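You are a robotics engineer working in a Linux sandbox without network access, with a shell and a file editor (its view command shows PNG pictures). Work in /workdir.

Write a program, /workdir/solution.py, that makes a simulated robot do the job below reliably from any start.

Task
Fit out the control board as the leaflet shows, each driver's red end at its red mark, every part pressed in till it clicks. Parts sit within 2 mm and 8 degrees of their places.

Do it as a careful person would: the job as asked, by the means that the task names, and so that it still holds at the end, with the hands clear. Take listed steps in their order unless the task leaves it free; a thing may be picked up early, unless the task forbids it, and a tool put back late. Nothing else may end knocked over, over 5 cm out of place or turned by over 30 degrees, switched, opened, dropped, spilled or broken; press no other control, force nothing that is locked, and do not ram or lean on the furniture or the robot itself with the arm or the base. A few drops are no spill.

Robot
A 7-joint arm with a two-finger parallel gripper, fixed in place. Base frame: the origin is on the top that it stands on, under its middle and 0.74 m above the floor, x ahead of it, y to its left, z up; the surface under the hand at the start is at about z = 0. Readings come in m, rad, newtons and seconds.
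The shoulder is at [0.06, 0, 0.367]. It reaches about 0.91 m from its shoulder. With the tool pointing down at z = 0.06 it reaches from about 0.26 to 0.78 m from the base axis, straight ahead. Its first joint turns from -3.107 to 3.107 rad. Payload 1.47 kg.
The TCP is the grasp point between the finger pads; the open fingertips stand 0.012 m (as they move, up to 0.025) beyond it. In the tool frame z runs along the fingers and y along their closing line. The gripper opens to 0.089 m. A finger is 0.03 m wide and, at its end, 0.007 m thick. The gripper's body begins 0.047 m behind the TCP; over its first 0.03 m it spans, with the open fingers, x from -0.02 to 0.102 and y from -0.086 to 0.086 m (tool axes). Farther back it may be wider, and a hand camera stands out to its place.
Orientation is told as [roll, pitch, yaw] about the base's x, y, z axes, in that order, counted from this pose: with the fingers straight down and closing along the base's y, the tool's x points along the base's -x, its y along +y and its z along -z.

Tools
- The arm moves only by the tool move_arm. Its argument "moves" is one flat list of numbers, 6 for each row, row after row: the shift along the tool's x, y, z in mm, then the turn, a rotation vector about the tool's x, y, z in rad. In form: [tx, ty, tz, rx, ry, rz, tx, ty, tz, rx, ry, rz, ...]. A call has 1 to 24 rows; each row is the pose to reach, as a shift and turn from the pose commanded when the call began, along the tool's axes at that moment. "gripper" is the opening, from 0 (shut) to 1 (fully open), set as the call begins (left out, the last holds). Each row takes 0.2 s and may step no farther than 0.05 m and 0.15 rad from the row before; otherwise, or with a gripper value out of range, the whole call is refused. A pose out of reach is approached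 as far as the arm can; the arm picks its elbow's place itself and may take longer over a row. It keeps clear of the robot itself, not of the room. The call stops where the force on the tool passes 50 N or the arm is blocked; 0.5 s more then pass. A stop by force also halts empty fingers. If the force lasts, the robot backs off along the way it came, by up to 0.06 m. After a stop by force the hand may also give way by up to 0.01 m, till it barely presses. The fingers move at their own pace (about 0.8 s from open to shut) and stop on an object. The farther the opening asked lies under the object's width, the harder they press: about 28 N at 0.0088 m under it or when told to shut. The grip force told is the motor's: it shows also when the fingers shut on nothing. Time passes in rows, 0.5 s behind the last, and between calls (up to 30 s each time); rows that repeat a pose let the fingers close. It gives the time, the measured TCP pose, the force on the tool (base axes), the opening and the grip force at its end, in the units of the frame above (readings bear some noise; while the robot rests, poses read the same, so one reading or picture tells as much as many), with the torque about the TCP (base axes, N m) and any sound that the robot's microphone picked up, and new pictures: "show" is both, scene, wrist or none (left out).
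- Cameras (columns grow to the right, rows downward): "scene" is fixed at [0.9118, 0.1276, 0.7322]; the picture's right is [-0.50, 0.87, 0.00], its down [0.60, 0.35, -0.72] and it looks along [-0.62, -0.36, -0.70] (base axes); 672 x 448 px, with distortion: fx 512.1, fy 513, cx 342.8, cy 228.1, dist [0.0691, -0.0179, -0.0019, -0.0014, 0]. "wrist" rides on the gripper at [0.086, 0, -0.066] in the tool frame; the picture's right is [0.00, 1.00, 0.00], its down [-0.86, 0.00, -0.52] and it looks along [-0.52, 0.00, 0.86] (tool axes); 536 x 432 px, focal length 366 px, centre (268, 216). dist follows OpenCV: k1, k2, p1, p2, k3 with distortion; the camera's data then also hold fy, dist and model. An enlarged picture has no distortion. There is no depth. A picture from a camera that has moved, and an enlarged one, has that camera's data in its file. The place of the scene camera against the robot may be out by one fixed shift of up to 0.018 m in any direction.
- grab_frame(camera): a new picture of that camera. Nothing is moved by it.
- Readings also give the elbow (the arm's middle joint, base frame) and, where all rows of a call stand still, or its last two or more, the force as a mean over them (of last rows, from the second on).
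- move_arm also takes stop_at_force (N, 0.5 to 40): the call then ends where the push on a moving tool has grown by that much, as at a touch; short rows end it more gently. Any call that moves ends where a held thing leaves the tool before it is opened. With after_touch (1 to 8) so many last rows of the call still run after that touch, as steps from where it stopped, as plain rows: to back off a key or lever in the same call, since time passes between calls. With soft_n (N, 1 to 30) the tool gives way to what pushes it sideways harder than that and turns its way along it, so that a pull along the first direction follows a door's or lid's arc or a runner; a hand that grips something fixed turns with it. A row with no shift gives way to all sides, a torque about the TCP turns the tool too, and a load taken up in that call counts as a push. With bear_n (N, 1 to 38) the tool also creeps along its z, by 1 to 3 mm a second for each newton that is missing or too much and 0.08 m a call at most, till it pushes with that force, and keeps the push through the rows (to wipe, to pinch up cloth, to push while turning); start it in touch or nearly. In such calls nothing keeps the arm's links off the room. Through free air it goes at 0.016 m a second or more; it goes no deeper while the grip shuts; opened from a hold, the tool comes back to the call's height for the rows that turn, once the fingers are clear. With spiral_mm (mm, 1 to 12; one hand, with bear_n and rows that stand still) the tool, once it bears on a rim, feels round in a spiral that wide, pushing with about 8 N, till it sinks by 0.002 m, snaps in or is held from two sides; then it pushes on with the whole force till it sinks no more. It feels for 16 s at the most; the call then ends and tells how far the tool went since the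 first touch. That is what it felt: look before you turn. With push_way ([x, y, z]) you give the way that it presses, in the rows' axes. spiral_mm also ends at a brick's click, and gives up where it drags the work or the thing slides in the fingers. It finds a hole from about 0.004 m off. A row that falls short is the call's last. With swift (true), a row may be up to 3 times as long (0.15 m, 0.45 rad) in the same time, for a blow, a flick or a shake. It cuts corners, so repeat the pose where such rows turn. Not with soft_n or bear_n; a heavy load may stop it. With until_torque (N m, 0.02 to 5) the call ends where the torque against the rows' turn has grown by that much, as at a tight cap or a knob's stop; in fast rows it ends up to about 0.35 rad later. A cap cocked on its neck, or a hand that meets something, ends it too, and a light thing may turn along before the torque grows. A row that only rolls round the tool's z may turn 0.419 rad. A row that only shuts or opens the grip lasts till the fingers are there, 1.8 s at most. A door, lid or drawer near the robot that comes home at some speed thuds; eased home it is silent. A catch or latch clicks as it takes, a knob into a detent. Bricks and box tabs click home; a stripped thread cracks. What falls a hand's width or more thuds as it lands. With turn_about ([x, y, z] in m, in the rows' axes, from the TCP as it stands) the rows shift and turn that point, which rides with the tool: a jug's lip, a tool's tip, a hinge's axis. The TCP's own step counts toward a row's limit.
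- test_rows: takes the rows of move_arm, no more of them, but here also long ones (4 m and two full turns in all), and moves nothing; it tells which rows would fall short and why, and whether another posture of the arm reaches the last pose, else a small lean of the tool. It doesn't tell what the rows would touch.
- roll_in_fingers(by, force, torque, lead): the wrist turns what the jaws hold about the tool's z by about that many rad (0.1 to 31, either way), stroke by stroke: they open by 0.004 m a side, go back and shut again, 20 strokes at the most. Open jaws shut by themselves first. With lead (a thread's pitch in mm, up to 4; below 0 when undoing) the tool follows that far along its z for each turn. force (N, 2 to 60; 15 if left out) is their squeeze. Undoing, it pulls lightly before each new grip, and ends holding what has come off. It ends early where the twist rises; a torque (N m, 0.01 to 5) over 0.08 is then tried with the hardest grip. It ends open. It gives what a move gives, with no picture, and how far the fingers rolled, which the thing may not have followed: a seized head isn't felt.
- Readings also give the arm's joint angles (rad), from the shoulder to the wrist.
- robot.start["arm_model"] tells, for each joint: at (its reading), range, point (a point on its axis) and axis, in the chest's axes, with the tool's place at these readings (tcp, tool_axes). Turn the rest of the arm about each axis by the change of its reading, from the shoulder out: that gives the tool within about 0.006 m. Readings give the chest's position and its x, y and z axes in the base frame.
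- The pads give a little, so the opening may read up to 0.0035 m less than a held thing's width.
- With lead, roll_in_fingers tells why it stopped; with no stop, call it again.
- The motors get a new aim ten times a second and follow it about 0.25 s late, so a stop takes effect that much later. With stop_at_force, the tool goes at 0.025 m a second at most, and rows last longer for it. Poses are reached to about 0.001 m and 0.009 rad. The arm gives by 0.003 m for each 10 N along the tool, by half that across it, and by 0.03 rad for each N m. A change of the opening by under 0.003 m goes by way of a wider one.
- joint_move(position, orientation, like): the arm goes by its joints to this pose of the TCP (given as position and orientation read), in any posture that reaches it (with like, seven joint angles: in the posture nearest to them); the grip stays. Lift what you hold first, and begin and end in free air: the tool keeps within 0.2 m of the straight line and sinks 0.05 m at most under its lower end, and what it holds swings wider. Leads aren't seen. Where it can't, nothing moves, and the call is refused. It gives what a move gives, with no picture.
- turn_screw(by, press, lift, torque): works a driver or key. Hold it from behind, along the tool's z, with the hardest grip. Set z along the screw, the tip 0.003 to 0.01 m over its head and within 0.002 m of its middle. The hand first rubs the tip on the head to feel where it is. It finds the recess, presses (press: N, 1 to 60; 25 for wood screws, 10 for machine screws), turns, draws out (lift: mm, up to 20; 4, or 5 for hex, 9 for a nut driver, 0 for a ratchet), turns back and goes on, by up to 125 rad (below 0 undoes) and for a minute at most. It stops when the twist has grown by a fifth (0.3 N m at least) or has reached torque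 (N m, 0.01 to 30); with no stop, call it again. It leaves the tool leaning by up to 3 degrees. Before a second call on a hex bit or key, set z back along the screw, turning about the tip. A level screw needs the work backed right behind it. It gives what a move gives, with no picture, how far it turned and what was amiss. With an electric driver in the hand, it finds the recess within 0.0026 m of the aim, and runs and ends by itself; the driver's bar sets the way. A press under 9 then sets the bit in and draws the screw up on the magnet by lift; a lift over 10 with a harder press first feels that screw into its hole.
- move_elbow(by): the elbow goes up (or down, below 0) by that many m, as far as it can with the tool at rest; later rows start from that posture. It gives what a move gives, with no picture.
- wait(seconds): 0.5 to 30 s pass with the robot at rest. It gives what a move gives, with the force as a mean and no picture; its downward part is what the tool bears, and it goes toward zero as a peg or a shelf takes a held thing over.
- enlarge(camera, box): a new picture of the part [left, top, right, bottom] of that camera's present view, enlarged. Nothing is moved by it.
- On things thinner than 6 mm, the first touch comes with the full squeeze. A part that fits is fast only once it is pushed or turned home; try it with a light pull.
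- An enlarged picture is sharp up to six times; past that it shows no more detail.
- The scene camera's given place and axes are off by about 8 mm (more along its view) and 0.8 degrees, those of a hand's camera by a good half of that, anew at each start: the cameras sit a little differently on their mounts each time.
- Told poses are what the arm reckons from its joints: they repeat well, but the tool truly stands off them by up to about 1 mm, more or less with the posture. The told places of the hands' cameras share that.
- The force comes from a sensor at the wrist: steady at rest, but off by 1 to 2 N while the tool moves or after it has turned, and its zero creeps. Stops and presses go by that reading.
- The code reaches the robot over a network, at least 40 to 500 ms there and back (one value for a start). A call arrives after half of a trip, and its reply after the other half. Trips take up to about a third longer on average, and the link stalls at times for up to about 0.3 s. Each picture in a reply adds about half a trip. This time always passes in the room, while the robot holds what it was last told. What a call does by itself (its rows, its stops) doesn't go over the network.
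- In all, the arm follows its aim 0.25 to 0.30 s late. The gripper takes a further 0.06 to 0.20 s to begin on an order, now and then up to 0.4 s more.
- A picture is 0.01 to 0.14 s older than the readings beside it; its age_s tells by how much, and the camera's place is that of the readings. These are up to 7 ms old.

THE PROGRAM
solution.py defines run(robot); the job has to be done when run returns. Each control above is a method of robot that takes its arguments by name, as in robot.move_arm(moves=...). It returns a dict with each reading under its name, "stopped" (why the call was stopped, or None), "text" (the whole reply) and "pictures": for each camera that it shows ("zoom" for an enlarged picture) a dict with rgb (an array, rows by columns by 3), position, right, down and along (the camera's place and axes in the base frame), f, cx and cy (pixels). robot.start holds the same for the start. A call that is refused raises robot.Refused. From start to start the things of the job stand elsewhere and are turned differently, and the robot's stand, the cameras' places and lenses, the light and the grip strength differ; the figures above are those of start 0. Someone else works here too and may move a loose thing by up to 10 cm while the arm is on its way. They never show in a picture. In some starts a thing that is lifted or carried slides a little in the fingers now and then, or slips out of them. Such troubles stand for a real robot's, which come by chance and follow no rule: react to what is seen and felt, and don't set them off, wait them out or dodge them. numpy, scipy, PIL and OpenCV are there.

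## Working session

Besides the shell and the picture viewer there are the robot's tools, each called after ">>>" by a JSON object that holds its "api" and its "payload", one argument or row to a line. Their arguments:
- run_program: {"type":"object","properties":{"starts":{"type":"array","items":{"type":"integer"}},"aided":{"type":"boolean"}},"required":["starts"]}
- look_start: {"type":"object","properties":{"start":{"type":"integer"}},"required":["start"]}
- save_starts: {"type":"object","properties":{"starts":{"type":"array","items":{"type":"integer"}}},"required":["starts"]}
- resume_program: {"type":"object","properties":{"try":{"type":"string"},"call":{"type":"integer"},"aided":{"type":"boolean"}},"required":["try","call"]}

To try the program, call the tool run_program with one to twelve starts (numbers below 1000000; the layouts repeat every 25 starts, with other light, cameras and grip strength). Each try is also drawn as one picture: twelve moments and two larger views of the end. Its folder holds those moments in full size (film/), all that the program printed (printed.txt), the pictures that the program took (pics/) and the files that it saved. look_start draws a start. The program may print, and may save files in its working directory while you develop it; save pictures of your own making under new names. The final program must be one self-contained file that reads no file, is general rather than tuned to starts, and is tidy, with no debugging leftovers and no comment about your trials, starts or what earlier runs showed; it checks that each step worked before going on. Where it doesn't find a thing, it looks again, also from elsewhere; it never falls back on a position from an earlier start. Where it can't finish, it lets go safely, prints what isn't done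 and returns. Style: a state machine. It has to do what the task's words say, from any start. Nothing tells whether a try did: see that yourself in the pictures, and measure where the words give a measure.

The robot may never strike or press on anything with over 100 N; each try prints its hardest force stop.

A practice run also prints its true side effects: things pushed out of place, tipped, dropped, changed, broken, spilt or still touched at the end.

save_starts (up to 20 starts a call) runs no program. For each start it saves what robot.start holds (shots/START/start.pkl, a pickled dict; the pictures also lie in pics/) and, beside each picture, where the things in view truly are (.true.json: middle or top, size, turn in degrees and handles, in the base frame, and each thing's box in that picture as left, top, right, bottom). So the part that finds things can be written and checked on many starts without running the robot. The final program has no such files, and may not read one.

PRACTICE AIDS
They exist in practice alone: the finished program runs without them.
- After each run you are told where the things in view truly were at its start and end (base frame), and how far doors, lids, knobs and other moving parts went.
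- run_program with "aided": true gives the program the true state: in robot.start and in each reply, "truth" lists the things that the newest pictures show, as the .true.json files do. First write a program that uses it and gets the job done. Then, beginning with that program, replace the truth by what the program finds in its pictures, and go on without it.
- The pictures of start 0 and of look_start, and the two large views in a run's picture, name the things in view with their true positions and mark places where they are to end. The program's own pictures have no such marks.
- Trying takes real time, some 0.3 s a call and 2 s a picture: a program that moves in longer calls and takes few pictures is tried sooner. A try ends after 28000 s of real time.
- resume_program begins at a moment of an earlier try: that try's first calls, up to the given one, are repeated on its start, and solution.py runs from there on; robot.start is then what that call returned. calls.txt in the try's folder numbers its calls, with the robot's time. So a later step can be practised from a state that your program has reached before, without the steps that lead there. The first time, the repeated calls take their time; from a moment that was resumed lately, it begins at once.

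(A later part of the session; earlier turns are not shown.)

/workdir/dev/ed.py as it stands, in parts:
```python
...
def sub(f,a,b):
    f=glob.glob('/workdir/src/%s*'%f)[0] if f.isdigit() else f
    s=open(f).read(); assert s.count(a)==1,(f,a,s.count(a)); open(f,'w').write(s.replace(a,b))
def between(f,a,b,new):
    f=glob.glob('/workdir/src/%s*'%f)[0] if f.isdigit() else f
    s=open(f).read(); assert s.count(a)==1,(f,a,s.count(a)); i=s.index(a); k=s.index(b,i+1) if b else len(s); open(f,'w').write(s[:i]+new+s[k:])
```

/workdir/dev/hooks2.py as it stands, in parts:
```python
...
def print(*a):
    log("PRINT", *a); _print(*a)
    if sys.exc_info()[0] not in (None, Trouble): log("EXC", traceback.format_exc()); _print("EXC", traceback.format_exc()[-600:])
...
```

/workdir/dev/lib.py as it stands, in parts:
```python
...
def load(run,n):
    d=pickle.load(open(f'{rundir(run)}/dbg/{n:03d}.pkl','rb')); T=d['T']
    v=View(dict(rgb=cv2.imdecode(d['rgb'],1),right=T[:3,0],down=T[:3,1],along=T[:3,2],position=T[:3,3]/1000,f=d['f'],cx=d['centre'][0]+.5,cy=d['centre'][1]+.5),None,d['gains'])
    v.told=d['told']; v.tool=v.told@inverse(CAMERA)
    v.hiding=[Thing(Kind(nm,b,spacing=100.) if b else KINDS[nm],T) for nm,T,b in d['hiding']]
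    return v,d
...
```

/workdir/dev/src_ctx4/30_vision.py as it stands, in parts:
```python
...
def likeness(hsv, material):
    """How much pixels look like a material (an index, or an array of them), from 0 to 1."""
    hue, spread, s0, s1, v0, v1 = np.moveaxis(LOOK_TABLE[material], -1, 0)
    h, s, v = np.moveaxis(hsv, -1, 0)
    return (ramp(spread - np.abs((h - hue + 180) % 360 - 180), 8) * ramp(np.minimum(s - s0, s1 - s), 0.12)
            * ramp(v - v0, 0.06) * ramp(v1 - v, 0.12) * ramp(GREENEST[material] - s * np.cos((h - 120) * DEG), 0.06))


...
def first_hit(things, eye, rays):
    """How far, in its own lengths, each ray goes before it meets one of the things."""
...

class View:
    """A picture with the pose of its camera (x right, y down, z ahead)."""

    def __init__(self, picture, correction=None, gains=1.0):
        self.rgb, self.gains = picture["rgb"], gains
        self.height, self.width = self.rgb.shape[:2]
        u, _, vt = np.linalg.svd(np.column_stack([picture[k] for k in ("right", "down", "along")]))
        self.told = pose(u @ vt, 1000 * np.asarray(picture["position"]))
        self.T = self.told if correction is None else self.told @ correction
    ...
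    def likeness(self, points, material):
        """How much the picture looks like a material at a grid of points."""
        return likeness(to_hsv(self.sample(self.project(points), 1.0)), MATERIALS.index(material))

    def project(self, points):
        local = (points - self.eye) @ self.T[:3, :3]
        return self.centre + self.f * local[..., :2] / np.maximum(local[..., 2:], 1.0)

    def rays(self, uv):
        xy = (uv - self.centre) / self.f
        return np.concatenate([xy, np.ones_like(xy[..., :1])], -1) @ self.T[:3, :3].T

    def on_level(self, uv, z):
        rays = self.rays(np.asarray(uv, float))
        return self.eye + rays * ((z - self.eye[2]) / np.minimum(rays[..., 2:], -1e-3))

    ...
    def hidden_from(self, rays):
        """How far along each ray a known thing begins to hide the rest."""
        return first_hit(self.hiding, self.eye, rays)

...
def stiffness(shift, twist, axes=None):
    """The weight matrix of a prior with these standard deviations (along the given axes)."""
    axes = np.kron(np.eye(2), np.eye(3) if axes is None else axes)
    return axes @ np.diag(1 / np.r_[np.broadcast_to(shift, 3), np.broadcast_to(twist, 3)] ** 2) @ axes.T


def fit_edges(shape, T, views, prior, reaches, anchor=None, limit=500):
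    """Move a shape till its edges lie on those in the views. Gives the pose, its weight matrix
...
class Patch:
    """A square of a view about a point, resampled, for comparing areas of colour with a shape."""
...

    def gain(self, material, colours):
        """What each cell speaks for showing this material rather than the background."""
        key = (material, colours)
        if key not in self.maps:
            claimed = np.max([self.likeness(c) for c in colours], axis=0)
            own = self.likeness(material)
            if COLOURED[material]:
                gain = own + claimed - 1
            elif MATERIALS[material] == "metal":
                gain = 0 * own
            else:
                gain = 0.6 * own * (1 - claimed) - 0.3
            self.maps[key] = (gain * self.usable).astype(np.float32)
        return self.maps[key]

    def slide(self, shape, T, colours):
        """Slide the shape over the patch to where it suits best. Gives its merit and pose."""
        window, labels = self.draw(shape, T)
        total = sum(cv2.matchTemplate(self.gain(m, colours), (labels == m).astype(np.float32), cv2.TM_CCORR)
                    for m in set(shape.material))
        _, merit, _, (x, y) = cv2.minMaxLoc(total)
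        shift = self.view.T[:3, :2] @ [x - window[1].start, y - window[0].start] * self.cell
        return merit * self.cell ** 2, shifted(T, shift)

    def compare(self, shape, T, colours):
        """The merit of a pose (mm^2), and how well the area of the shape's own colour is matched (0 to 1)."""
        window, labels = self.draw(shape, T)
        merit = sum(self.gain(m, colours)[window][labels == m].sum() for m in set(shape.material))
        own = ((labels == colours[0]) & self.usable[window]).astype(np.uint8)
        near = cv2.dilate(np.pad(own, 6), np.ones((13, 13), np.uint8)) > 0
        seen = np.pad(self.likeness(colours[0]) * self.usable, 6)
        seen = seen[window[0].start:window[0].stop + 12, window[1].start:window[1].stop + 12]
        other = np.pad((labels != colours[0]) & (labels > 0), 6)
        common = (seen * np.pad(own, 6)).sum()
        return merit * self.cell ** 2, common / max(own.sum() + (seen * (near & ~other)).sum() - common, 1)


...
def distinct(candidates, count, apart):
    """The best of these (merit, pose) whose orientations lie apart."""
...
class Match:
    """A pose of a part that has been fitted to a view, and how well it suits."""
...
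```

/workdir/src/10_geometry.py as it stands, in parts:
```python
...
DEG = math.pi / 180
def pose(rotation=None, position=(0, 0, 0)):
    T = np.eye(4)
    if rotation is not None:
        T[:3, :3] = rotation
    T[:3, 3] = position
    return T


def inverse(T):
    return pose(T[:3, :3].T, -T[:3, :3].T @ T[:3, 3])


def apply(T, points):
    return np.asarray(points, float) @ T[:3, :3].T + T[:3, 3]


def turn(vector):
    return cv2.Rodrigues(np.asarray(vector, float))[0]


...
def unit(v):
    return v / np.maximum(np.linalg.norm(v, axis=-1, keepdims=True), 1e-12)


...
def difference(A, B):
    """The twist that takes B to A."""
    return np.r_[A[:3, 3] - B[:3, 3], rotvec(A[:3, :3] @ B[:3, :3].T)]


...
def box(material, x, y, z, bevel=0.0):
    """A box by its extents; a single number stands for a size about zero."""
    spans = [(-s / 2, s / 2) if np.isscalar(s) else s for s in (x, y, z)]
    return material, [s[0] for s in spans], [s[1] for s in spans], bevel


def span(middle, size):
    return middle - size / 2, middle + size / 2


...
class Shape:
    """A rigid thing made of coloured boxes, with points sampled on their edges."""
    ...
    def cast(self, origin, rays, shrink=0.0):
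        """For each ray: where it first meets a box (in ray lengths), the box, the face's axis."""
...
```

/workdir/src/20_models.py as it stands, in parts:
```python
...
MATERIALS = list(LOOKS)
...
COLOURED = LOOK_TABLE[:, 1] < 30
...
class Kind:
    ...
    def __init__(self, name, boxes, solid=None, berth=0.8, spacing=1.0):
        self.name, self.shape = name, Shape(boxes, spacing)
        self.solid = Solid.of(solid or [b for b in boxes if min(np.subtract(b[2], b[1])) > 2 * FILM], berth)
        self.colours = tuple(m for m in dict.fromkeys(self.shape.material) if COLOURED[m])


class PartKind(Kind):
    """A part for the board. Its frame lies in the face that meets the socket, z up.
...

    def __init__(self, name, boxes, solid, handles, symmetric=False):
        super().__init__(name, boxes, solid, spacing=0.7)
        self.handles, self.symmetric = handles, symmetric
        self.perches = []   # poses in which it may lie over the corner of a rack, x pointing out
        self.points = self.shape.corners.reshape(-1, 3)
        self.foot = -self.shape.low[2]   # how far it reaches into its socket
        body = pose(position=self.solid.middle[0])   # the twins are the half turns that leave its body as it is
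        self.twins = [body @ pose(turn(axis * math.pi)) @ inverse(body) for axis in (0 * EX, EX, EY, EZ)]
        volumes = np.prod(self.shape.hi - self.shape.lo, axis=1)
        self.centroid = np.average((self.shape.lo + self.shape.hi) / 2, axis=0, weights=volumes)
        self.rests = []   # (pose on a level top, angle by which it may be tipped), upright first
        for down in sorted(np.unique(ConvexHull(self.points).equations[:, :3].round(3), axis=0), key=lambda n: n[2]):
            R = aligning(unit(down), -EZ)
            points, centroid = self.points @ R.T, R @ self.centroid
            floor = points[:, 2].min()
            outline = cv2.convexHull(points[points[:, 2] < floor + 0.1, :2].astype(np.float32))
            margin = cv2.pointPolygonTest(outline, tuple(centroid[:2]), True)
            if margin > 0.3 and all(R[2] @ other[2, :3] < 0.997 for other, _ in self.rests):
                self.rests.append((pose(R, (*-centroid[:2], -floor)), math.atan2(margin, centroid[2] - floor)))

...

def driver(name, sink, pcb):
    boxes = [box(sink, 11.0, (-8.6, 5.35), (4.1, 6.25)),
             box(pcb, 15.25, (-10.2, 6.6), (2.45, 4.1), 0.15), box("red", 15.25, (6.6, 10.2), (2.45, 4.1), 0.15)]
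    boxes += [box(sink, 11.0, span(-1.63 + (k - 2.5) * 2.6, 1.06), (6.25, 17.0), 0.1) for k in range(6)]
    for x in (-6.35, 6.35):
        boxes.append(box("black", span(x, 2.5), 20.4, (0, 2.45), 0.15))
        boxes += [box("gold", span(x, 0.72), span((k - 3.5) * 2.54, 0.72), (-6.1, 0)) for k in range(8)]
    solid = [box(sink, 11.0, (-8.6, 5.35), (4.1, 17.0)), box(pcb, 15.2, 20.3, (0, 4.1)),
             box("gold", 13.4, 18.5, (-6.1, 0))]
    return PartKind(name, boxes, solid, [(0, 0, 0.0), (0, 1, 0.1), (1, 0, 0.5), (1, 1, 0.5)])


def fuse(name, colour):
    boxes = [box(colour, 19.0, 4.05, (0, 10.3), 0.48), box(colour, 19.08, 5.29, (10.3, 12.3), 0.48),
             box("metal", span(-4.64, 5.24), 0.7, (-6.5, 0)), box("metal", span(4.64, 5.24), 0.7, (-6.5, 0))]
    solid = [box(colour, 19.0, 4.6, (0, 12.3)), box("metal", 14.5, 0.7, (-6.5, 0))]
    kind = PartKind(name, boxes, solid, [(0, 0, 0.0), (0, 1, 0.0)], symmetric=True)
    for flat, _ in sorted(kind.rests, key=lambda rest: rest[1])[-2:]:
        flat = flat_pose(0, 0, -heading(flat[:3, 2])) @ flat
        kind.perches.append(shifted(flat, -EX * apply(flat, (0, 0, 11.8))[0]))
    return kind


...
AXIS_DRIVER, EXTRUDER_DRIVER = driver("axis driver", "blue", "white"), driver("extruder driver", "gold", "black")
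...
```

View /workdir/tmp/a.png

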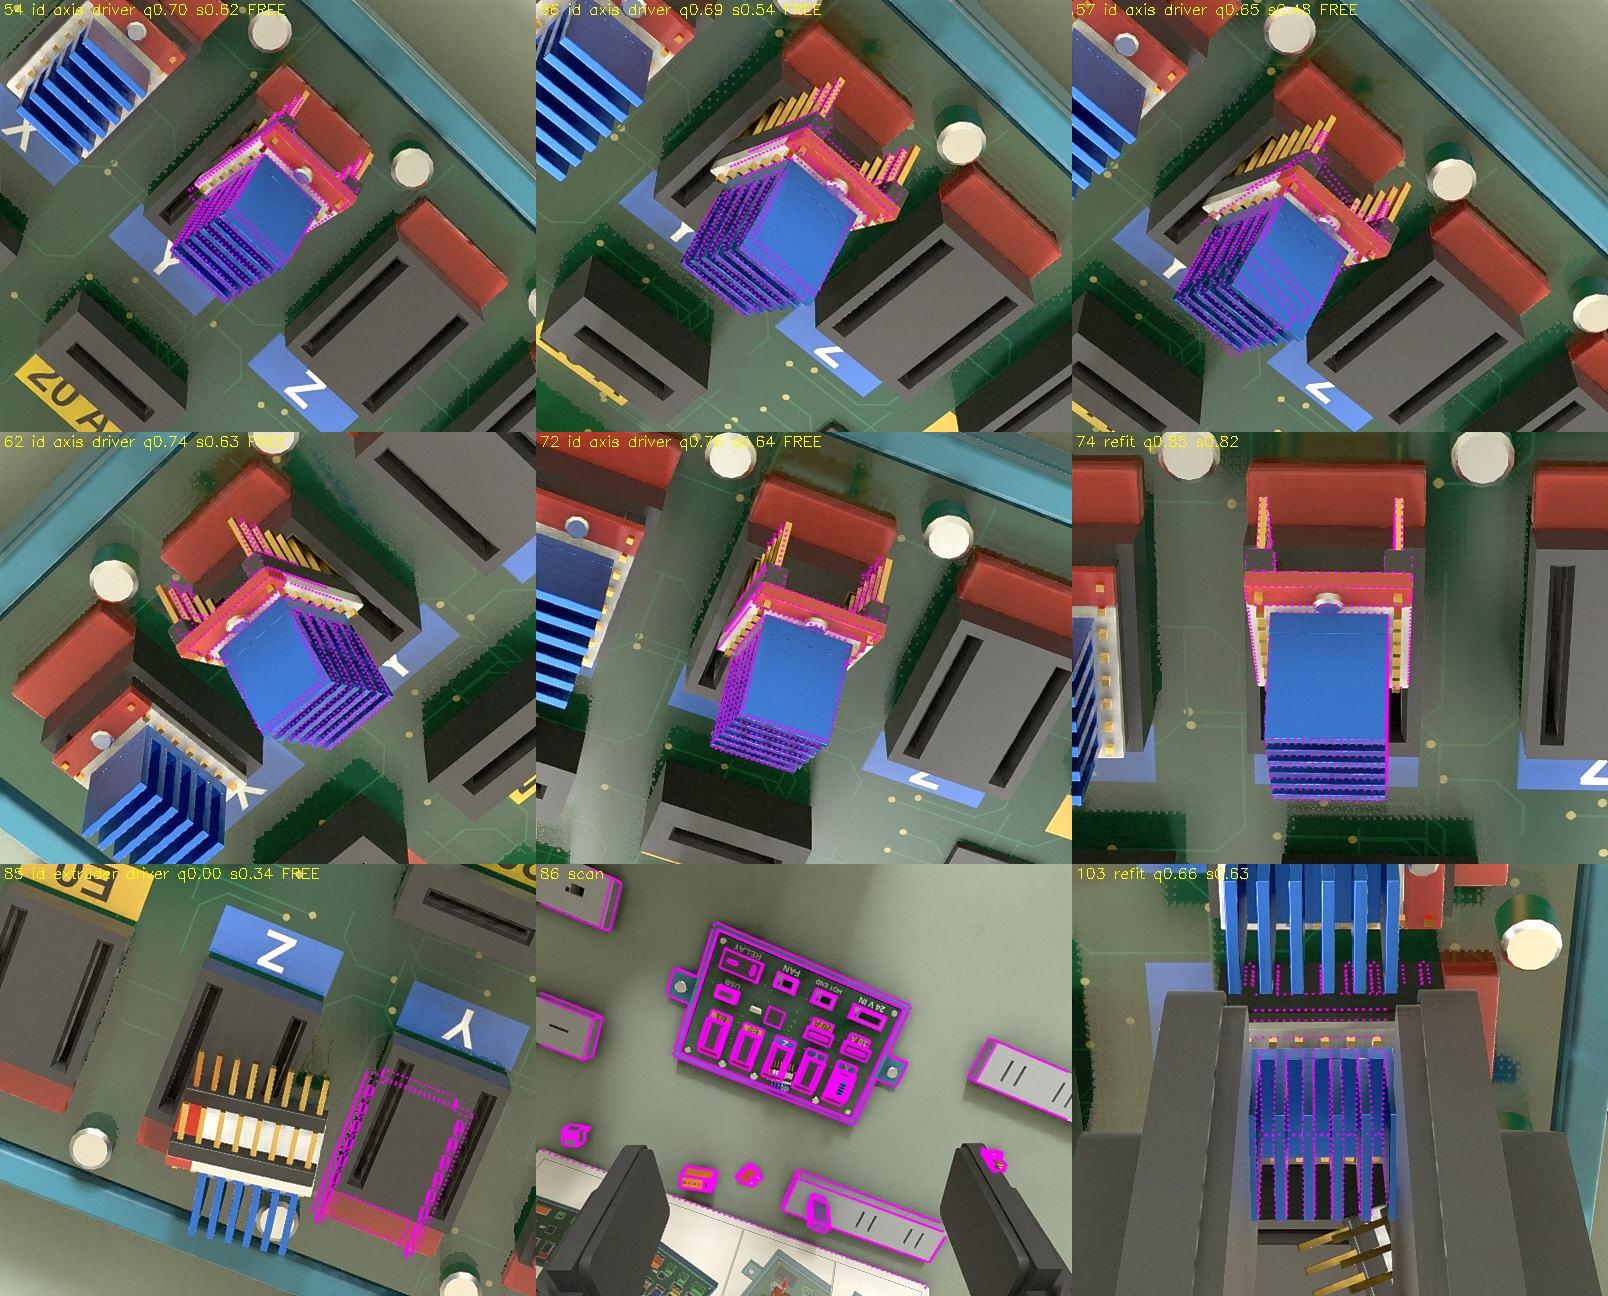

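```bash
cd /workdir; export OMP_NUM_THREADS=1 OPENBLAS_NUM_THREADS=1; sed -n 92,112p runs/018_start8/log.txt | cut -c1-200; cat > tmp/t1.py <<'E'
exec(open('/workdir/dev/lib.py').read())
v,d=load('018_start8',74); T=d['pose']; k=AXIS_DRIVER
vs=[load('018_start8',n)[0] for n in (54,56,59,62,72,74,76)]
T,_,s=fit_edges(k.shape,T,vs,stiffness(5,.2),(2,1.5,1,.8,.5,.35,.3))
print(apply(T,k.shape.middle),math.acos(T[2,2])/DEG,s)
ims=[]
for n in (54,56,57,59,60,62,64,65,67,69,72,75,76):
    v,d=load('018_start8',n)
    pr=stiffness((1.5,1.5,5),.12,v.T[:3,:3])
    a=Match(k,d['pose'],v,pr,(.35,)); b=Match(k,T,v,pr,(.6,.35))
    print(n,'found q%.2f s%.2f a%.0f m%.0f | true q%.2f s%.2f a%.0f m%.0f'%(a.quality,a.support,a.area,a.merit,b.quality,b.support,b.area,b.merit),difference(b.T,T)[:3], 'mid px',v.project(apply(T,k.shape.middle)).round(), v.project(d['middle']).round())
E
python3 tmp/t1.py
```

```text
  254   refit #45 q 0.90 s 0.87 [0.07 -0.03 -0.61 | -0.8 0.4 -0.1]
  256   refit #46 q 0.87 s 0.85 [0.19 -0.05 -0.44 | -0.2 -0.2 0.0]
  257    fingers 0.0 -> 14.0 F [-0.1 -0.2  0. ]
  259 == BRING Y t356
  259   grip #47 q 0.90 s 0.90  change [0.30 0.85 -0.42 | -0.2 0.4 0.1] w 14.0 
  262   grip #49 q 0.90 s 0.88  change [0.07 0.07 2.13 | 0.2 0.2 0.1] w 14.0 
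  262 == REPLAN Y t358
  262   plan axis driver w13.9 slant -1>0 final True to [298. 259.  19.] grip [ 0.1  1.8 33.9] 0.4s
  262 == BRING Y t358
  263   grip #50 q 0.89 s 0.87  change [-0.13 -0.09 -0.12 | -0.0 -0.1 -0.0] w 14.0 
  264   grip #51 q 0.89 s 0.87  change [0.01 -0.01 -0.00 | 0.0 0.1 0.1] w 14.0 
  266    boardfit [270.47 230.26  -0.57] yaw -89.94 tilt [-1.07  2.28] s 0.83
  266    boardfit [270.44 230.24  -0.59] yaw -89.94 tilt [-0.67  1.93] s 0.84
  266   #52 board here [0.06 -0.10 -0.22 | 0.0 -0.0 0.0]
  267    ! t365 [295.5 260.1  65.8] F [-2.1  0.   6.2] stopped in row 5: force
  268 == ALIGN Y t365
  268    boardfit [270.44 230.21  -0.37] yaw -89.90 tilt [-1.11  3.29] s 0.77
  268    boardfit [270.47 230.22  -0.37] yaw -89.85 tilt [-0.75  3.25] s 0.80
  268   #53 board here [0.01 -0.08 0.05 | 0.0 -0.1 0.1]
  268 PRINT Trouble: the part has slipped out of the fingers.
  268 == RECOVER Y t365
[302.34 259.49  29.25] 38.468087530953014 0.7059270869773822
54 found q0.72 s0.65 a286 m383 | true q0.83 s0.89 a286 m420 [-0.01  0.03 -0.03] mid px [267. 200.] [267. 217.]
56 found q0.70 s0.55 a291 m372 | true q0.86 s0.85 a322 m450 [-0.27 -0.17 -0.41] mid px [259. 203.] [268. 215.]
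57 found q0.64 s0.45 a265 m332 | true q0.86 s0.86 a322 m450 [-0.3  -0.17 -0.44] mid px [215. 239.] [269. 219.]
59 found q0.54 s0.35 a80 m133 | true q0.80 s0.91 a213 m349 [ 0.08 -0.1  -0.22] mid px [313. 237.] [270. 216.]
60 found q0.60 s0.53 a74 m154 | true q0.80 s0.92 a210 m347 [ 0.06 -0.15 -0.28] mid px [229. 148.] [271. 218.]
62 found q0.75 s0.64 a287 m383 | true q0.87 s0.86 a319 m448 [ 0.18  0.02 -0.07] mid px [280. 208.] [271. 217.]
64 found q0.75 s0.63 a300 m394 | true q0.88 s0.87 a314 m445 [-0.08  0.09 -0.25] mid px [278. 204.] [272. 215.]
65 found q0.69 s0.56 a259 m343 | true q0.88 s0.89 a315 m448 [-0.04  0.06 -0.2 ] mid px [321. 242.] [270. 218.]
67 found q0.72 s0.53 a295 m376 | true q0.91 s0.90 a324 m459 [-0.16 -0.16 -0.32] mid px [297. 198.] [266. 220.]
69 found q0.64 s0.64 a139 m235 | true q0.88 s0.90 a197 m333 [ 0.36 -0.18 -0.19] mid px [272. 272.] [268. 217.]
72 found q0.77 s0.67 a267 m367 | true q0.88 s0.87 a272 m402 [-0.2  -0.19 -0.59] mid px [256. 221.] [271. 219.]
75 found q0.68 s0.49 a166 m239 | true q0.89 s0.86 a242 m371 [-0.31 -0.31 -0.69] mid px [266. 226.] [268. 218.]
76 found q0.75 s0.66 a200 m299 | true q0.90 s0.87 a240 m371 [-0.3  -0.26 -0.68] mid px [264. 265.] [268. 217.]
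```

```bash
cd /workdir; grep -h "id STRAY" runs/01[5-8]*/log.txt | awk '{print}' | cut -c7-140 | awk 'NR%2==0' | head -50; grep -h " id " runs/01[5-8]*/log.txt | grep -v STRAY | grep FREE | cut -c7-140 | head -40
```

```text
  #21 id STRAY axis driver mid [ -6.3 371.5   8.3] yaw -179 tilt 91 q 0.43 s 0.10 (free 0.43 0.10 low -4.1) FREE d 334 3.8s
  #54 id STRAY axis driver mid [ -5.1 365.4   8.8] yaw 157 tilt 12 q 0.41 s 0.14 (free 0.41 0.14 low -4.9) FREE d 257 4.0s
  #78 id STRAY axis driver mid [ -0.  364.6  11.7] yaw -155 tilt 0 q 0.44 s 0.14 (free 0.43 0.16 low -3.1) rest d 285 4.9s
  #363 id STRAY axis driver mid [ -3.4 362.8   8.6] yaw -175 tilt 98 q 0.51 s 0.25 (free 0.51 0.25 low -0.4) FREE d 444 3.7s
  #12 id STRAY axis driver mid [-13.  358.3   9.7] yaw -148 tilt 13 q 0.42 s 0.09 (free 0.42 0.09 low -4.1) FREE d 472 4.1s
  #12 id STRAY axis driver mid [ -5.9 370.6   9.8] yaw -81 tilt 22 q 0.43 s 0.10 (free 0.43 0.10 low -3.7) FREE d 470 3.9s
  #42 id STRAY stick mid [259.1 257.2  27. ] yaw 134 tilt 0 q 0.69 s 0.60 (free 0.70 0.59 low 1.6) rest d 159 2.6s
  #68 id STRAY stick mid [264.1 262.4  29.3] yaw 126 tilt 88 q 0.63 s 0.60 (free 0.63 0.60 low 23.2) FREE d 170 1.9s
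  #16 id STRAY relay mid [211.  287.5   7.9] yaw -14 tilt 11 q 0.50 s 0.33 (free 0.50 0.33 low -4.8) FREE d 479 3.7s
  #25 id STRAY axis driver mid [138.5 140.2   5.5] yaw 131 tilt 45 q 0.46 s 0.24 (free 0.46 0.24 low -10.4) FREE d 610 3.2s
  #9 id STRAY relay mid [149.1 282.3  12.8] yaw -67 tilt 89 q 0.52 s 0.34 (free 0.52 0.34 low -2.9) FREE d 516 5.0s
  #21 id STRAY axis driver mid [ 70.1 145.2  10.6] yaw -90 tilt 150 q 0.59 s 0.49 (free 0.59 0.49 low -3.3) FREE d 669 5.0s
  #53 id STRAY axis driver mid [ 67.1 149.1   7.9] yaw -139 tilt 79 q 0.48 s 0.23 (free 0.48 0.23 low -4.8) FREE d 326 3.1s
  #74 id STRAY axis driver mid [ 78.  136.8   7.7] yaw -97 tilt 80 q 0.58 s 0.27 (free 0.58 0.27 low -1.4) FREE d 430 4.4s
  #15 id STRAY axis driver mid [244.4 661.2   9.4] yaw -32 tilt 19 q 0.48 s 0.28 (free 0.48 0.28 low -5.1) FREE d 480 4.8s
  #25 id STRAY axis driver mid [252.9 671.1  10.4] yaw 50 tilt 30 q 0.48 s 0.22 (free 0.48 0.22 low -5.5) FREE d 445 5.5s
  #17 id STRAY axis driver mid [254.5 675.8   8.4] yaw -115 tilt 29 q 0.48 s 0.16 (free 0.48 0.16 low -7.0) FREE d 382 4.7s
  #24 id STRAY axis driver mid [247.7 659.7   7.1] yaw 78 tilt 20 q 0.46 s 0.31 (free 0.46 0.31 low -7.5) FREE d 538 4.3s
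  #56 id STRAY axis driver mid [298.5 256.4  21.3] yaw -94 tilt 29 q 0.69 s 0.54 (free 0.69 0.54 low 6.5) FREE d 180 3.3s
  #59 id STRAY axis driver mid [299.3 256.8  15.5] yaw 8 tilt 56 q 0.58 s 0.37 (free 0.58 0.37 low 1.6) FREE d 181 3.5s
  #64 id STRAY axis driver mid [299.2 261.8  22.4] yaw -88 tilt 32 q 0.73 s 0.60 (free 0.73 0.60 low 7.3) FREE d 174 2.7s
  #67 id STRAY axis driver mid [301.9 258.6  27.1] yaw -88 tilt 37 q 0.73 s 0.53 (free 0.73 0.53 low 11.7) FREE d 234 3.1s
  #85 id STRAY extruder driver mid [297.8 255.1  33.6] yaw 91 tilt 176 q 0.00 s 0.34 (free 0.00 0.34 low 21.4) FREE d 293 2.7s
  #16 id stick mid [258.1 256.4  26.3] yaw 133 tilt 4 q 0.93 s 0.95 (free 0.93 0.95 low 4.1) FREE d 360 1.2s
  #593 id red fuse mid [ 472.5 -412.5    3.8] yaw -136 tilt 76 q 0.91 s 0.90 (free 0.91 0.90 low 1.1) FREE d 318 1.7s
  #750 id red fuse mid [253.3 100.8  14.5] yaw 134 tilt 88 q 0.87 s 0.89 (free 0.87 0.89 low 11.9) FREE d 315 2.3s
  #752 id red fuse mid [253.  100.2  13. ] yaw -44 tilt 86 q 0.80 s 0.82 (free 0.80 0.82 low 10.3) FREE d 168 2.3s
  #16 id stick mid [258.9 257.4  25.8] yaw -47 tilt 2 q 0.83 s 0.95 (free 0.83 0.95 low 3.6) FREE d 360 1.1s
  #135 id relay mid [447.6  42.7  10. ] yaw -94 tilt 1 q 0.89 s 0.87 (free 0.89 0.87 low -1.6) FREE d 173 1.5s
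  #16 id stick mid [258.5 256.8  26. ] yaw 133 tilt 3 q 0.88 s 0.92 (free 0.88 0.92 low 3.8) FREE d 359 1.1s
  #178 id relay mid [447.8  42.6   9.9] yaw -94 tilt 1 q 0.89 s 0.87 (free 0.89 0.87 low -1.6) FREE d 172 1.4s
  #214 id relay mid [ 566.1 -142.7   15.3] yaw -57 tilt 90 q 0.87 s 0.81 (free 0.87 0.81 low 0.7) FREE d 167 1.7s
  #4 id yellow fuse mid [232.  325.2  10.9] yaw -168 tilt 84 q 0.85 s 0.86 (free 0.85 0.86 low 7.7) FREE d 401 2.5s
  #20 id extruder driver mid [170.2 326.2   9.3] yaw 15 tilt 13 q 0.63 s 0.66 (free 0.63 0.66 low -4.2) FREE d 321 4.4s
  #44 id narrow plug mid [423.  291.9   8.3] yaw 71 tilt 1 q 0.91 s 0.91 (free 0.91 0.91 low -1.7) FREE d 197 1.6s
  #82 id yellow fuse mid [230.5 325.2  10.2] yaw 11 tilt 130 q 0.81 s 0.69 (free 0.81 0.69 low 1.4) FREE d 198 2.1s
  #94 id yellow fuse mid [232.6 323.3   8.5] yaw 14 tilt 132 q 0.84 s 0.84 (free 0.84 0.84 low 0.2) FREE d 176 1.8s
  #172 id relay mid [406.9 150.2   9.5] yaw -95 tilt 3 q 0.78 s 0.74 (free 0.78 0.74 low -2.4) FREE d 185 1.6s
  #54 id axis driver mid [300.6 258.4  23.8] yaw -91 tilt 29 q 0.70 s 0.62 (free 0.70 0.62 low 9.2) FREE d 315 3.9s
  #62 id axis driver mid [298.6 262.8  20.6] yaw -89 tilt 33 q 0.74 s 0.63 (free 0.74 0.63 low 5.5) FREE d 242 3.2s
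  #69 id axis driver mid [303.2 259.3  30.5] yaw -90 tilt 85 q 0.73 s 0.65 (free 0.73 0.65 low 19.8) FREE d 171 1.0s
  #72 id axis driver mid [299.3 258.5  23.9] yaw -89 tilt 36 q 0.76 s 0.64 (free 0.76 0.64 low 8.8) FREE d 183 4.6s
  #76 id axis driver mid [302.8 259.2  28.9] yaw -90 tilt 34 q 0.75 s 0.65 (free 0.75 0.65 low 14.1) FREE d 170 5.1s
  #79 id axis driver mid [301.2 259.6  28.5] yaw -90 tilt 51 q 0.78 s 0.69 (free 0.78 0.69 low 14.0) FREE d 176 3.7s
```

```bash
cd /workdir; export OMP_NUM_THREADS=1 OPENBLAS_NUM_THREADS=1; cat > tmp/t2.py <<'E'
exec(open('/workdir/dev/lib.py').read())
v,d=load('018_start8',74); T=d['pose']; k=AXIS_DRIVER
vs=[load('018_start8',n)[0] for n in (54,56,59,62,72,74,76)]
TT=fit_edges(k.shape,T,vs,stiffness(5,.2),(2,1.5,1,.8,.5,.35,.3))[0]
def outline(sink,pcb):
    b=[box(sink,11.0,(-8.6,5.35),(4.1,17)),box(pcb,15.25,(-10.2,6.6),(2.45,4.1)),box("red",15.25,(6.6,10.2),(2.45,4.1))]
    b+=[box("black",span(x,2.5),20.4,(0,2.45)) for x in (-6.35,6.35)]
    return Shape(b,1.2)
OUT=outline('blue','white')
anyhow = Rotation.random(900, random_state=0).as_matrix()
def err(T): 
    return np.linalg.norm(apply(T,k.shape.middle)-apply(TT,k.shape.middle)), np.linalg.norm(difference(T,TT)[3:])/DEG
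for n in (54,56,57,59,60,62,64,65,67,69,72,75,76):
    view,d=load('018_start8',n); shape=k.shape
    middle=view.on_level(view.centre,20); t=time.time()
    coarse, fine = (Patch(view, middle, shape.radius + 16, cell) for cell in (0.8, 0.35))
    tries = [coarse.slide(shape, pose(R, middle - R @ shape.middle), k.colours) for R in anyhow]
    t1=time.time()-t
    top=distinct(tries,16,0.3); e=[err(T)[1] for _,T in top]
    out='%d slide %.1fs best rank %d (%.0f deg)'%(n,t1,np.argmin(e),min(e))
    for name,sh,reaches,pr in (('full',shape,(1.5,.8),(5,.12)),('out',OUT,(3,2,1.2,.8),(8,.2)),('out2',OUT,(4,3,2,1.5,1,.8),(8,.2))):
        t=time.time(); prior=stiffness((2,2,pr[0]),pr[1],view.T[:3,:3])
        ms=[]
        for _,T in top:
            T=fit_edges(sh,T,[view],prior,reaches,limit=120)[0]
            ms.append(Match(k,T,view,prior,(.8,),limit=120,patch=fine))
        b=max(ms,key=lambda m:m.merit); b=Match(k,b.T,view,prior,(1,.6,.35),patch=fine)
        out+=' | %s s%.2f e %.1f %.0f hits %d %.1fs'%(name,b.support,*err(b.T),sum(err(m.T)[1]<6 and err(m.T)[0]<3 for m in ms),time.time()-t)
    print(out)
E
python3 tmp/t2.py
```

```text
54 slide 1.0s best rank 11 (20 deg) | full s0.62 e 7.9 177 hits 0 0.2s | out s0.89 e 0.1 0 hits 0 0.3s | out2 s0.89 e 0.1 0 hits 2 0.4s
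56 slide 1.0s best rank 5 (24 deg) | full s0.49 e 11.8 23 hits 0 0.2s | out s0.63 e 7.0 177 hits 0 0.3s | out2 s0.66 e 5.7 178 hits 0 0.4s
57 slide 1.1s best rank 6 (24 deg) | full s0.55 e 9.9 174 hits 0 0.2s | out s0.61 e 7.1 177 hits 0 0.3s | out2 s0.63 e 6.1 178 hits 0 0.4s
59 slide 1.0s best rank 14 (76 deg) | full s0.55 e 8.9 89 hits 0 0.2s | out s0.61 e 14.0 89 hits 0 0.2s | out2 s0.54 e 10.5 178 hits 0 0.3s
60 slide 1.1s best rank 15 (76 deg) | full s0.45 e 7.9 89 hits 0 0.2s | out s0.56 e 12.3 89 hits 0 0.4s | out2 s0.53 e 11.4 180 hits 0 0.4s
62 slide 1.0s best rank 0 (24 deg) | full s0.56 e 12.5 175 hits 0 0.2s | out s0.73 e 2.3 180 hits 0 0.4s | out2 s0.73 e 2.4 180 hits 0 0.4s
64 slide 1.1s best rank 0 (24 deg) | full s0.59 e 13.8 18 hits 0 0.2s | out s0.57 e 11.2 11 hits 0 0.3s | out2 s0.57 e 11.1 11 hits 0 0.3s
65 slide 0.9s best rank 0 (24 deg) | full s0.59 e 10.5 175 hits 0 0.2s | out s0.59 e 10.4 10 hits 0 0.3s | out2 s0.60 e 9.7 9 hits 0 0.3s
67 slide 0.9s best rank 1 (24 deg) | full s0.40 e 6.4 22 hits 0 0.2s | out s0.90 e 0.4 0 hits 2 0.3s | out2 s0.90 e 0.4 0 hits 2 0.4s
69 slide 0.9s best rank 12 (24 deg) | full s0.54 e 6.3 180 hits 0 0.2s | out s0.70 e 4.2 180 hits 0 0.2s | out2 s0.50 e 9.3 180 hits 0 0.3s
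72 slide 0.9s best rank 1 (24 deg) | full s0.53 e 9.7 178 hits 0 0.2s | out s0.75 e 4.9 180 hits 0 0.2s | out2 s0.75 e 4.7 180 hits 0 0.3s
75 slide 0.9s best rank 7 (20 deg) | full s0.59 e 11.7 178 hits 0 0.2s | out s0.70 e 4.1 180 hits 0 0.2s | out2 s0.86 e 0.9 0 hits 1 0.3s
76 slide 0.9s best rank 7 (20 deg) | full s0.66 e 12.3 178 hits 0 0.2s | out s0.72 e 3.8 180 hits 0 0.2s | out2 s0.87 e 0.8 0 hits 1 0.3s
```

```bash
cd /workdir; rm -rf dev/src_ctx5; cp -r src dev/src_ctx5; grep -n "first_hit\|hidden_from" src/*.py; cat dev/ed.py; ls runs; for r in runs/01[5-8]*; do echo $r $(ls $r/dbg/*_id.jpg | wc -l); done
```

```text
src/30_vision.py:22:def first_hit(things, eye, rays):
src/30_vision.py:84:    def hidden_from(self, rays):
src/30_vision.py:86:        return first_hit(self.hiding, self.eye, rays)
src/30_vision.py:91:        seen[seen] = self.hidden_from(points[seen] - self.eye) > 1
src/30_vision.py:107:        index = index[view.hidden_from(apply(T, shape.edge[index]) - view.eye) > 0.994]
src/30_vision.py:202:        self.hidden = view.hidden_from(self.rays.reshape(-1, 3)).reshape(self.uv.shape[:2])
src/60_sight.py:119:            cost[k] += extra + 4 * np.mean(first_hit(hiders, eye, targets - eye) < 0.97)
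src/60_sight.py:276:        others = first_hit(self.world.things(part), view.eye, view.on_level(pixels, part.middle[2]) - view.eye) > 0.97
import glob
def sub(f,a,b):
    f=glob.glob('/workdir/src/%s*'%f)[0] if f.isdigit() else f
    s=open(f).read(); assert s.count(a)==1,(f,a,s.count(a)); open(f,'w').write(s.replace(a,b))
def between(f,a,b,new):
    f=glob.glob('/workdir/src/%s*'%f)[0] if f.isdigit() else f
    s=open(f).read(); assert s.count(a)==1,(f,a,s.count(a)); i=s.index(a); k=s.index(b,i+1) if b else len(s); open(f,'w').write(s[:i]+new+s[k:])
002_start1
004_start0
005_start0
006_start15
007_start0
008_start15
009_start0
010_start1
011_start1
012_start1
013_start1
014_start1
015_start1
016_start1
017_start1
017_start15
018_start11
018_start3
018_start8
runs/015_start1 116
runs/016_start1 30
runs/017_start1 39
runs/017_start15 45
runs/018_start11 29
runs/018_start3 35
runs/018_start8 40
```

```bash
cd /workdir; export OMP_NUM_THREADS=1 OPENBLAS_NUM_THREADS=1; cat > tmp/e.py <<'E'
exec(open('/workdir/dev/ed.py').read())
between('30','def first_hit(','class View:','''def first_hit(things, eye, rays):
    """How far, in its own lengths, each ray goes before it meets one of the things, and what material it meets."""
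    depth, material, directions = np.full(len(rays), np.inf), np.zeros(len(rays), int), unit(rays)
    for thing in things:
        shape, offset = thing.kind.shape, thing.middle - eye
        near = np.flatnonzero(offset @ offset - np.maximum(directions @ offset, 0) ** 2 < shape.radius ** 2)
        if len(near):
            hits, boxes, _ = shape.cast(apply(inverse(thing.T), eye), rays[near] @ thing.T[:3, :3])
            first = hits < depth[near]
            depth[near[first]], material[near[first]] = hits[first], shape.material[boxes[first]]
    return depth, material


''')
sub('30','return first_hit(self.hiding, self.eye, rays)','return first_hit(self.hiding, self.eye, rays)[0]')
sub('60','first_hit(hiders, eye, targets - eye) < 0.97','first_hit(hiders, eye, targets - eye)[0] < 0.97')
sub('60','view.on_level(pixels, part.middle[2]) - view.eye) > 0.97','view.on_level(pixels, part.middle[2]) - view.eye)[0] > 0.97')
sub('30','''        self.hidden = view.hidden_from(self.rays.reshape(-1, 3)).reshape(self.uv.shape[:2])
''','''        self.hidden, backdrop = (x.reshape(self.uv.shape[:2]) for x in first_hit(view.hiding, view.eye, self.rays.reshape(-1, 3)))
        self.novel = 1 - likeness(self.hsv, backdrop)   # what the known things do not account for
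''')
between('30','    def gain(self, material','    def slide(','''    def gain(self, material, colours):
        """What each cell speaks for showing this material rather than the background."""
        key = (material, colours)
        if key not in self.maps:
            claimed = np.max([self.likeness(c) for c in colours], axis=0)
            own = self.likeness(material)
            if COLOURED[material]:
                gain = own + claimed * self.novel - 1
            elif MATERIALS[material] == "metal":
                gain = 0 * own
            else:
                gain = 0.3 * (own * (1 - claimed) * (1 + self.novel) - 1)
            self.maps[key] = (gain * self.usable).astype(np.float32)
        return self.maps[key]

''')
sub('30','''        seen = np.pad(self.likeness(colours[0]) * self.usable, 6)
        seen = seen[window[0].start:window[0].stop + 12, window[1].start:window[1].stop + 12]
        other = np.pad((labels != colours[0]) & (labels > 0), 6)
        common = (seen * np.pad(own, 6)).sum()
        return merit * self.cell ** 2, common / max(own.sum() + (seen * (near & ~other)).sum() - common, 1)
''','''        seen = self.likeness(colours[0]) * self.usable
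        beyond = np.pad(seen * self.novel, 6)[window[0].start:window[0].stop + 12, window[1].start:window[1].stop + 12]
        excess = (beyond * near * np.pad(labels == 0, 6, constant_values=True)).sum()
        return merit * self.cell ** 2, (seen[window] * own).sum() / max(own.sum() + excess, 1)
''')
sub('20','''    def __init__(self, name, boxes, solid, handles, symmetric=False):
        super().__init__(name, boxes, solid, spacing=0.7)
''','''    def __init__(self, name, boxes, solid, handles, symmetric=False, outline=None):
        super().__init__(name, boxes, solid, spacing=0.7)
        self.outline = Shape(outline or boxes, 1.2)   # its looks without the details that repeat
''')
between('20','def driver(','def fuse(','''def driver(name, sink, pcb):
    block = box(sink, 11.0, (-8.6, 5.35), (4.1, 17.0))
    base = [box(pcb, 15.25, (-10.2, 6.6), (2.45, 4.1), 0.15), box("red", 15.25, (6.6, 10.2), (2.45, 4.1), 0.15)]
    base += [box("black", span(x, 2.5), 20.4, (0, 2.45), 0.15) for x in (-6.35, 6.35)]
    fins = [box(sink, 11.0, (-8.6, 5.35), (4.1, 6.25))]
    fins += [box(sink, 11.0, span(-1.63 + (k - 2.5) * 2.6, 1.06), (6.25, 17.0), 0.1) for k in range(6)]
    pins = [box("gold", span(x, 0.72), span((k - 3.5) * 2.54, 0.72), (-6.1, 0)) for x in (-6.35, 6.35) for k in range(8)]
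    solid = [block, box(pcb, 15.2, 20.3, (0, 4.1)), box("gold", 13.4, 18.5, (-6.1, 0))]
    handles = [(0, 0, 0.0), (0, 1, 0.1), (1, 0, 0.5), (1, 1, 0.5)]
    return PartKind(name, fins + base + pins, solid, handles, outline=[block] + base)


''')
E
python3 tmp/e.py; cat > tmp/t3.py <<'E'
exec(open('/workdir/dev/lib.py').read())
v,d=load('018_start8',74); T=d['pose']; k=AXIS_DRIVER
vs=[load('018_start8',n)[0] for n in (54,56,59,62,72,74,76)]
TT=fit_edges(k.shape,T,vs,stiffness(5,.2),(2,1.5,1,.8,.5,.35,.3))[0]
def err(T): 
    return np.linalg.norm(apply(T,k.shape.middle)-apply(TT,k.shape.middle)), np.linalg.norm(difference(T,TT)[3:])/DEG
def recognise(kind, view, middle, orientations, shakes=0):
    shape, random = kind.shape, np.random.default_rng(0)
    coarse, fine = (Patch(view, middle, shape.radius + 14, cell) for cell in (0.8, 0.35))
    loose, firm = stiffness((2, 2, 8), 0.2, view.T[:3, :3]), stiffness((1.5, 1.5, 5.0), 0.12, view.T[:3, :3])
    def slid(R, point): return coarse.slide(shape, pose(R, point - R @ shape.middle), kind.colours)
    def roughly(T):
        T = fit_edges(kind.outline, T, [view], loose, (3, 2, 1.2, 0.8), limit=120)[0]
        return Match(kind, T, view, firm, (0.8,), limit=120, patch=fine)
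    def finely(poses):
        return max((Match(kind, T, view, firm, (1.0, 0.6, 0.35), patch=fine) for T in poses), key=lambda m: m.merit)
    rough = [roughly(T) for _, T in distinct([slid(R, middle) for R in orientations], 14, 0.3)]
    for n in range(shakes+1):
        best = finely(T for _, T in distinct([(m.merit, m.T) for m in rough], 4, 0.2))
        best = finely(best.T @ twin for twin in kind.twins)
        if best.support > 0.8 or n==shakes: return best,n
        rough.append(best)
        for _, T in distinct([(m.merit, m.T) for m in rough], 3, 0.4):
          for twin in kind.twins*2:
            point = apply(T, shape.middle)
            rough.append(roughly(slid(turn(random.normal(0, 0.2, 3)) @ (T@twin)[:3, :3], point + unit(point - view.eye) * random.normal(0, 6))[1]))
anyhow = Rotation.random(900, random_state=0).as_matrix()
ims=[]
for n in (54,56,57,59,60,62,64,65,67,69,72,75,76,85):
    view,d=load('018_start8',n); shape=k.shape
    middle=view.on_level(view.centre,20); t=time.time()
    b,r=recognise(k,view,middle,anyhow,6)
    print(n,'q%.2f s%.2f e %.1f %.0f rounds %d %.1fs'%(b.quality,b.support,*err(b.T),r,time.time()-t))
E
python3 tmp/t3.py
```

```text
54 q0.91 s0.89 e 0.1 0 rounds 0 1.9s
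56 q0.91 s0.86 e 0.6 0 rounds 0 1.8s
57 q0.90 s0.85 e 0.6 0 rounds 0 1.8s
59 q0.72 s0.91 e 0.3 0 rounds 1 2.4s
60 q0.73 s0.92 e 0.3 0 rounds 2 3.4s
62 q0.91 s0.86 e 0.2 0 rounds 0 2.1s
64 q0.91 s0.86 e 0.3 0 rounds 0 2.1s
65 q0.91 s0.88 e 0.2 0 rounds 2 3.7s
67 q0.91 s0.90 e 0.3 0 rounds 0 1.8s
69 q0.87 s0.91 e 0.4 0 rounds 0 1.7s
72 q0.91 s0.86 e 0.7 0 rounds 0 1.8s
75 q0.90 s0.86 e 0.9 0 rounds 1 2.4s
76 q0.91 s0.87 e 0.9 0 rounds 1 2.4s
85 q0.78 s0.92 e 23.8 153 rounds 4 4.7s
```

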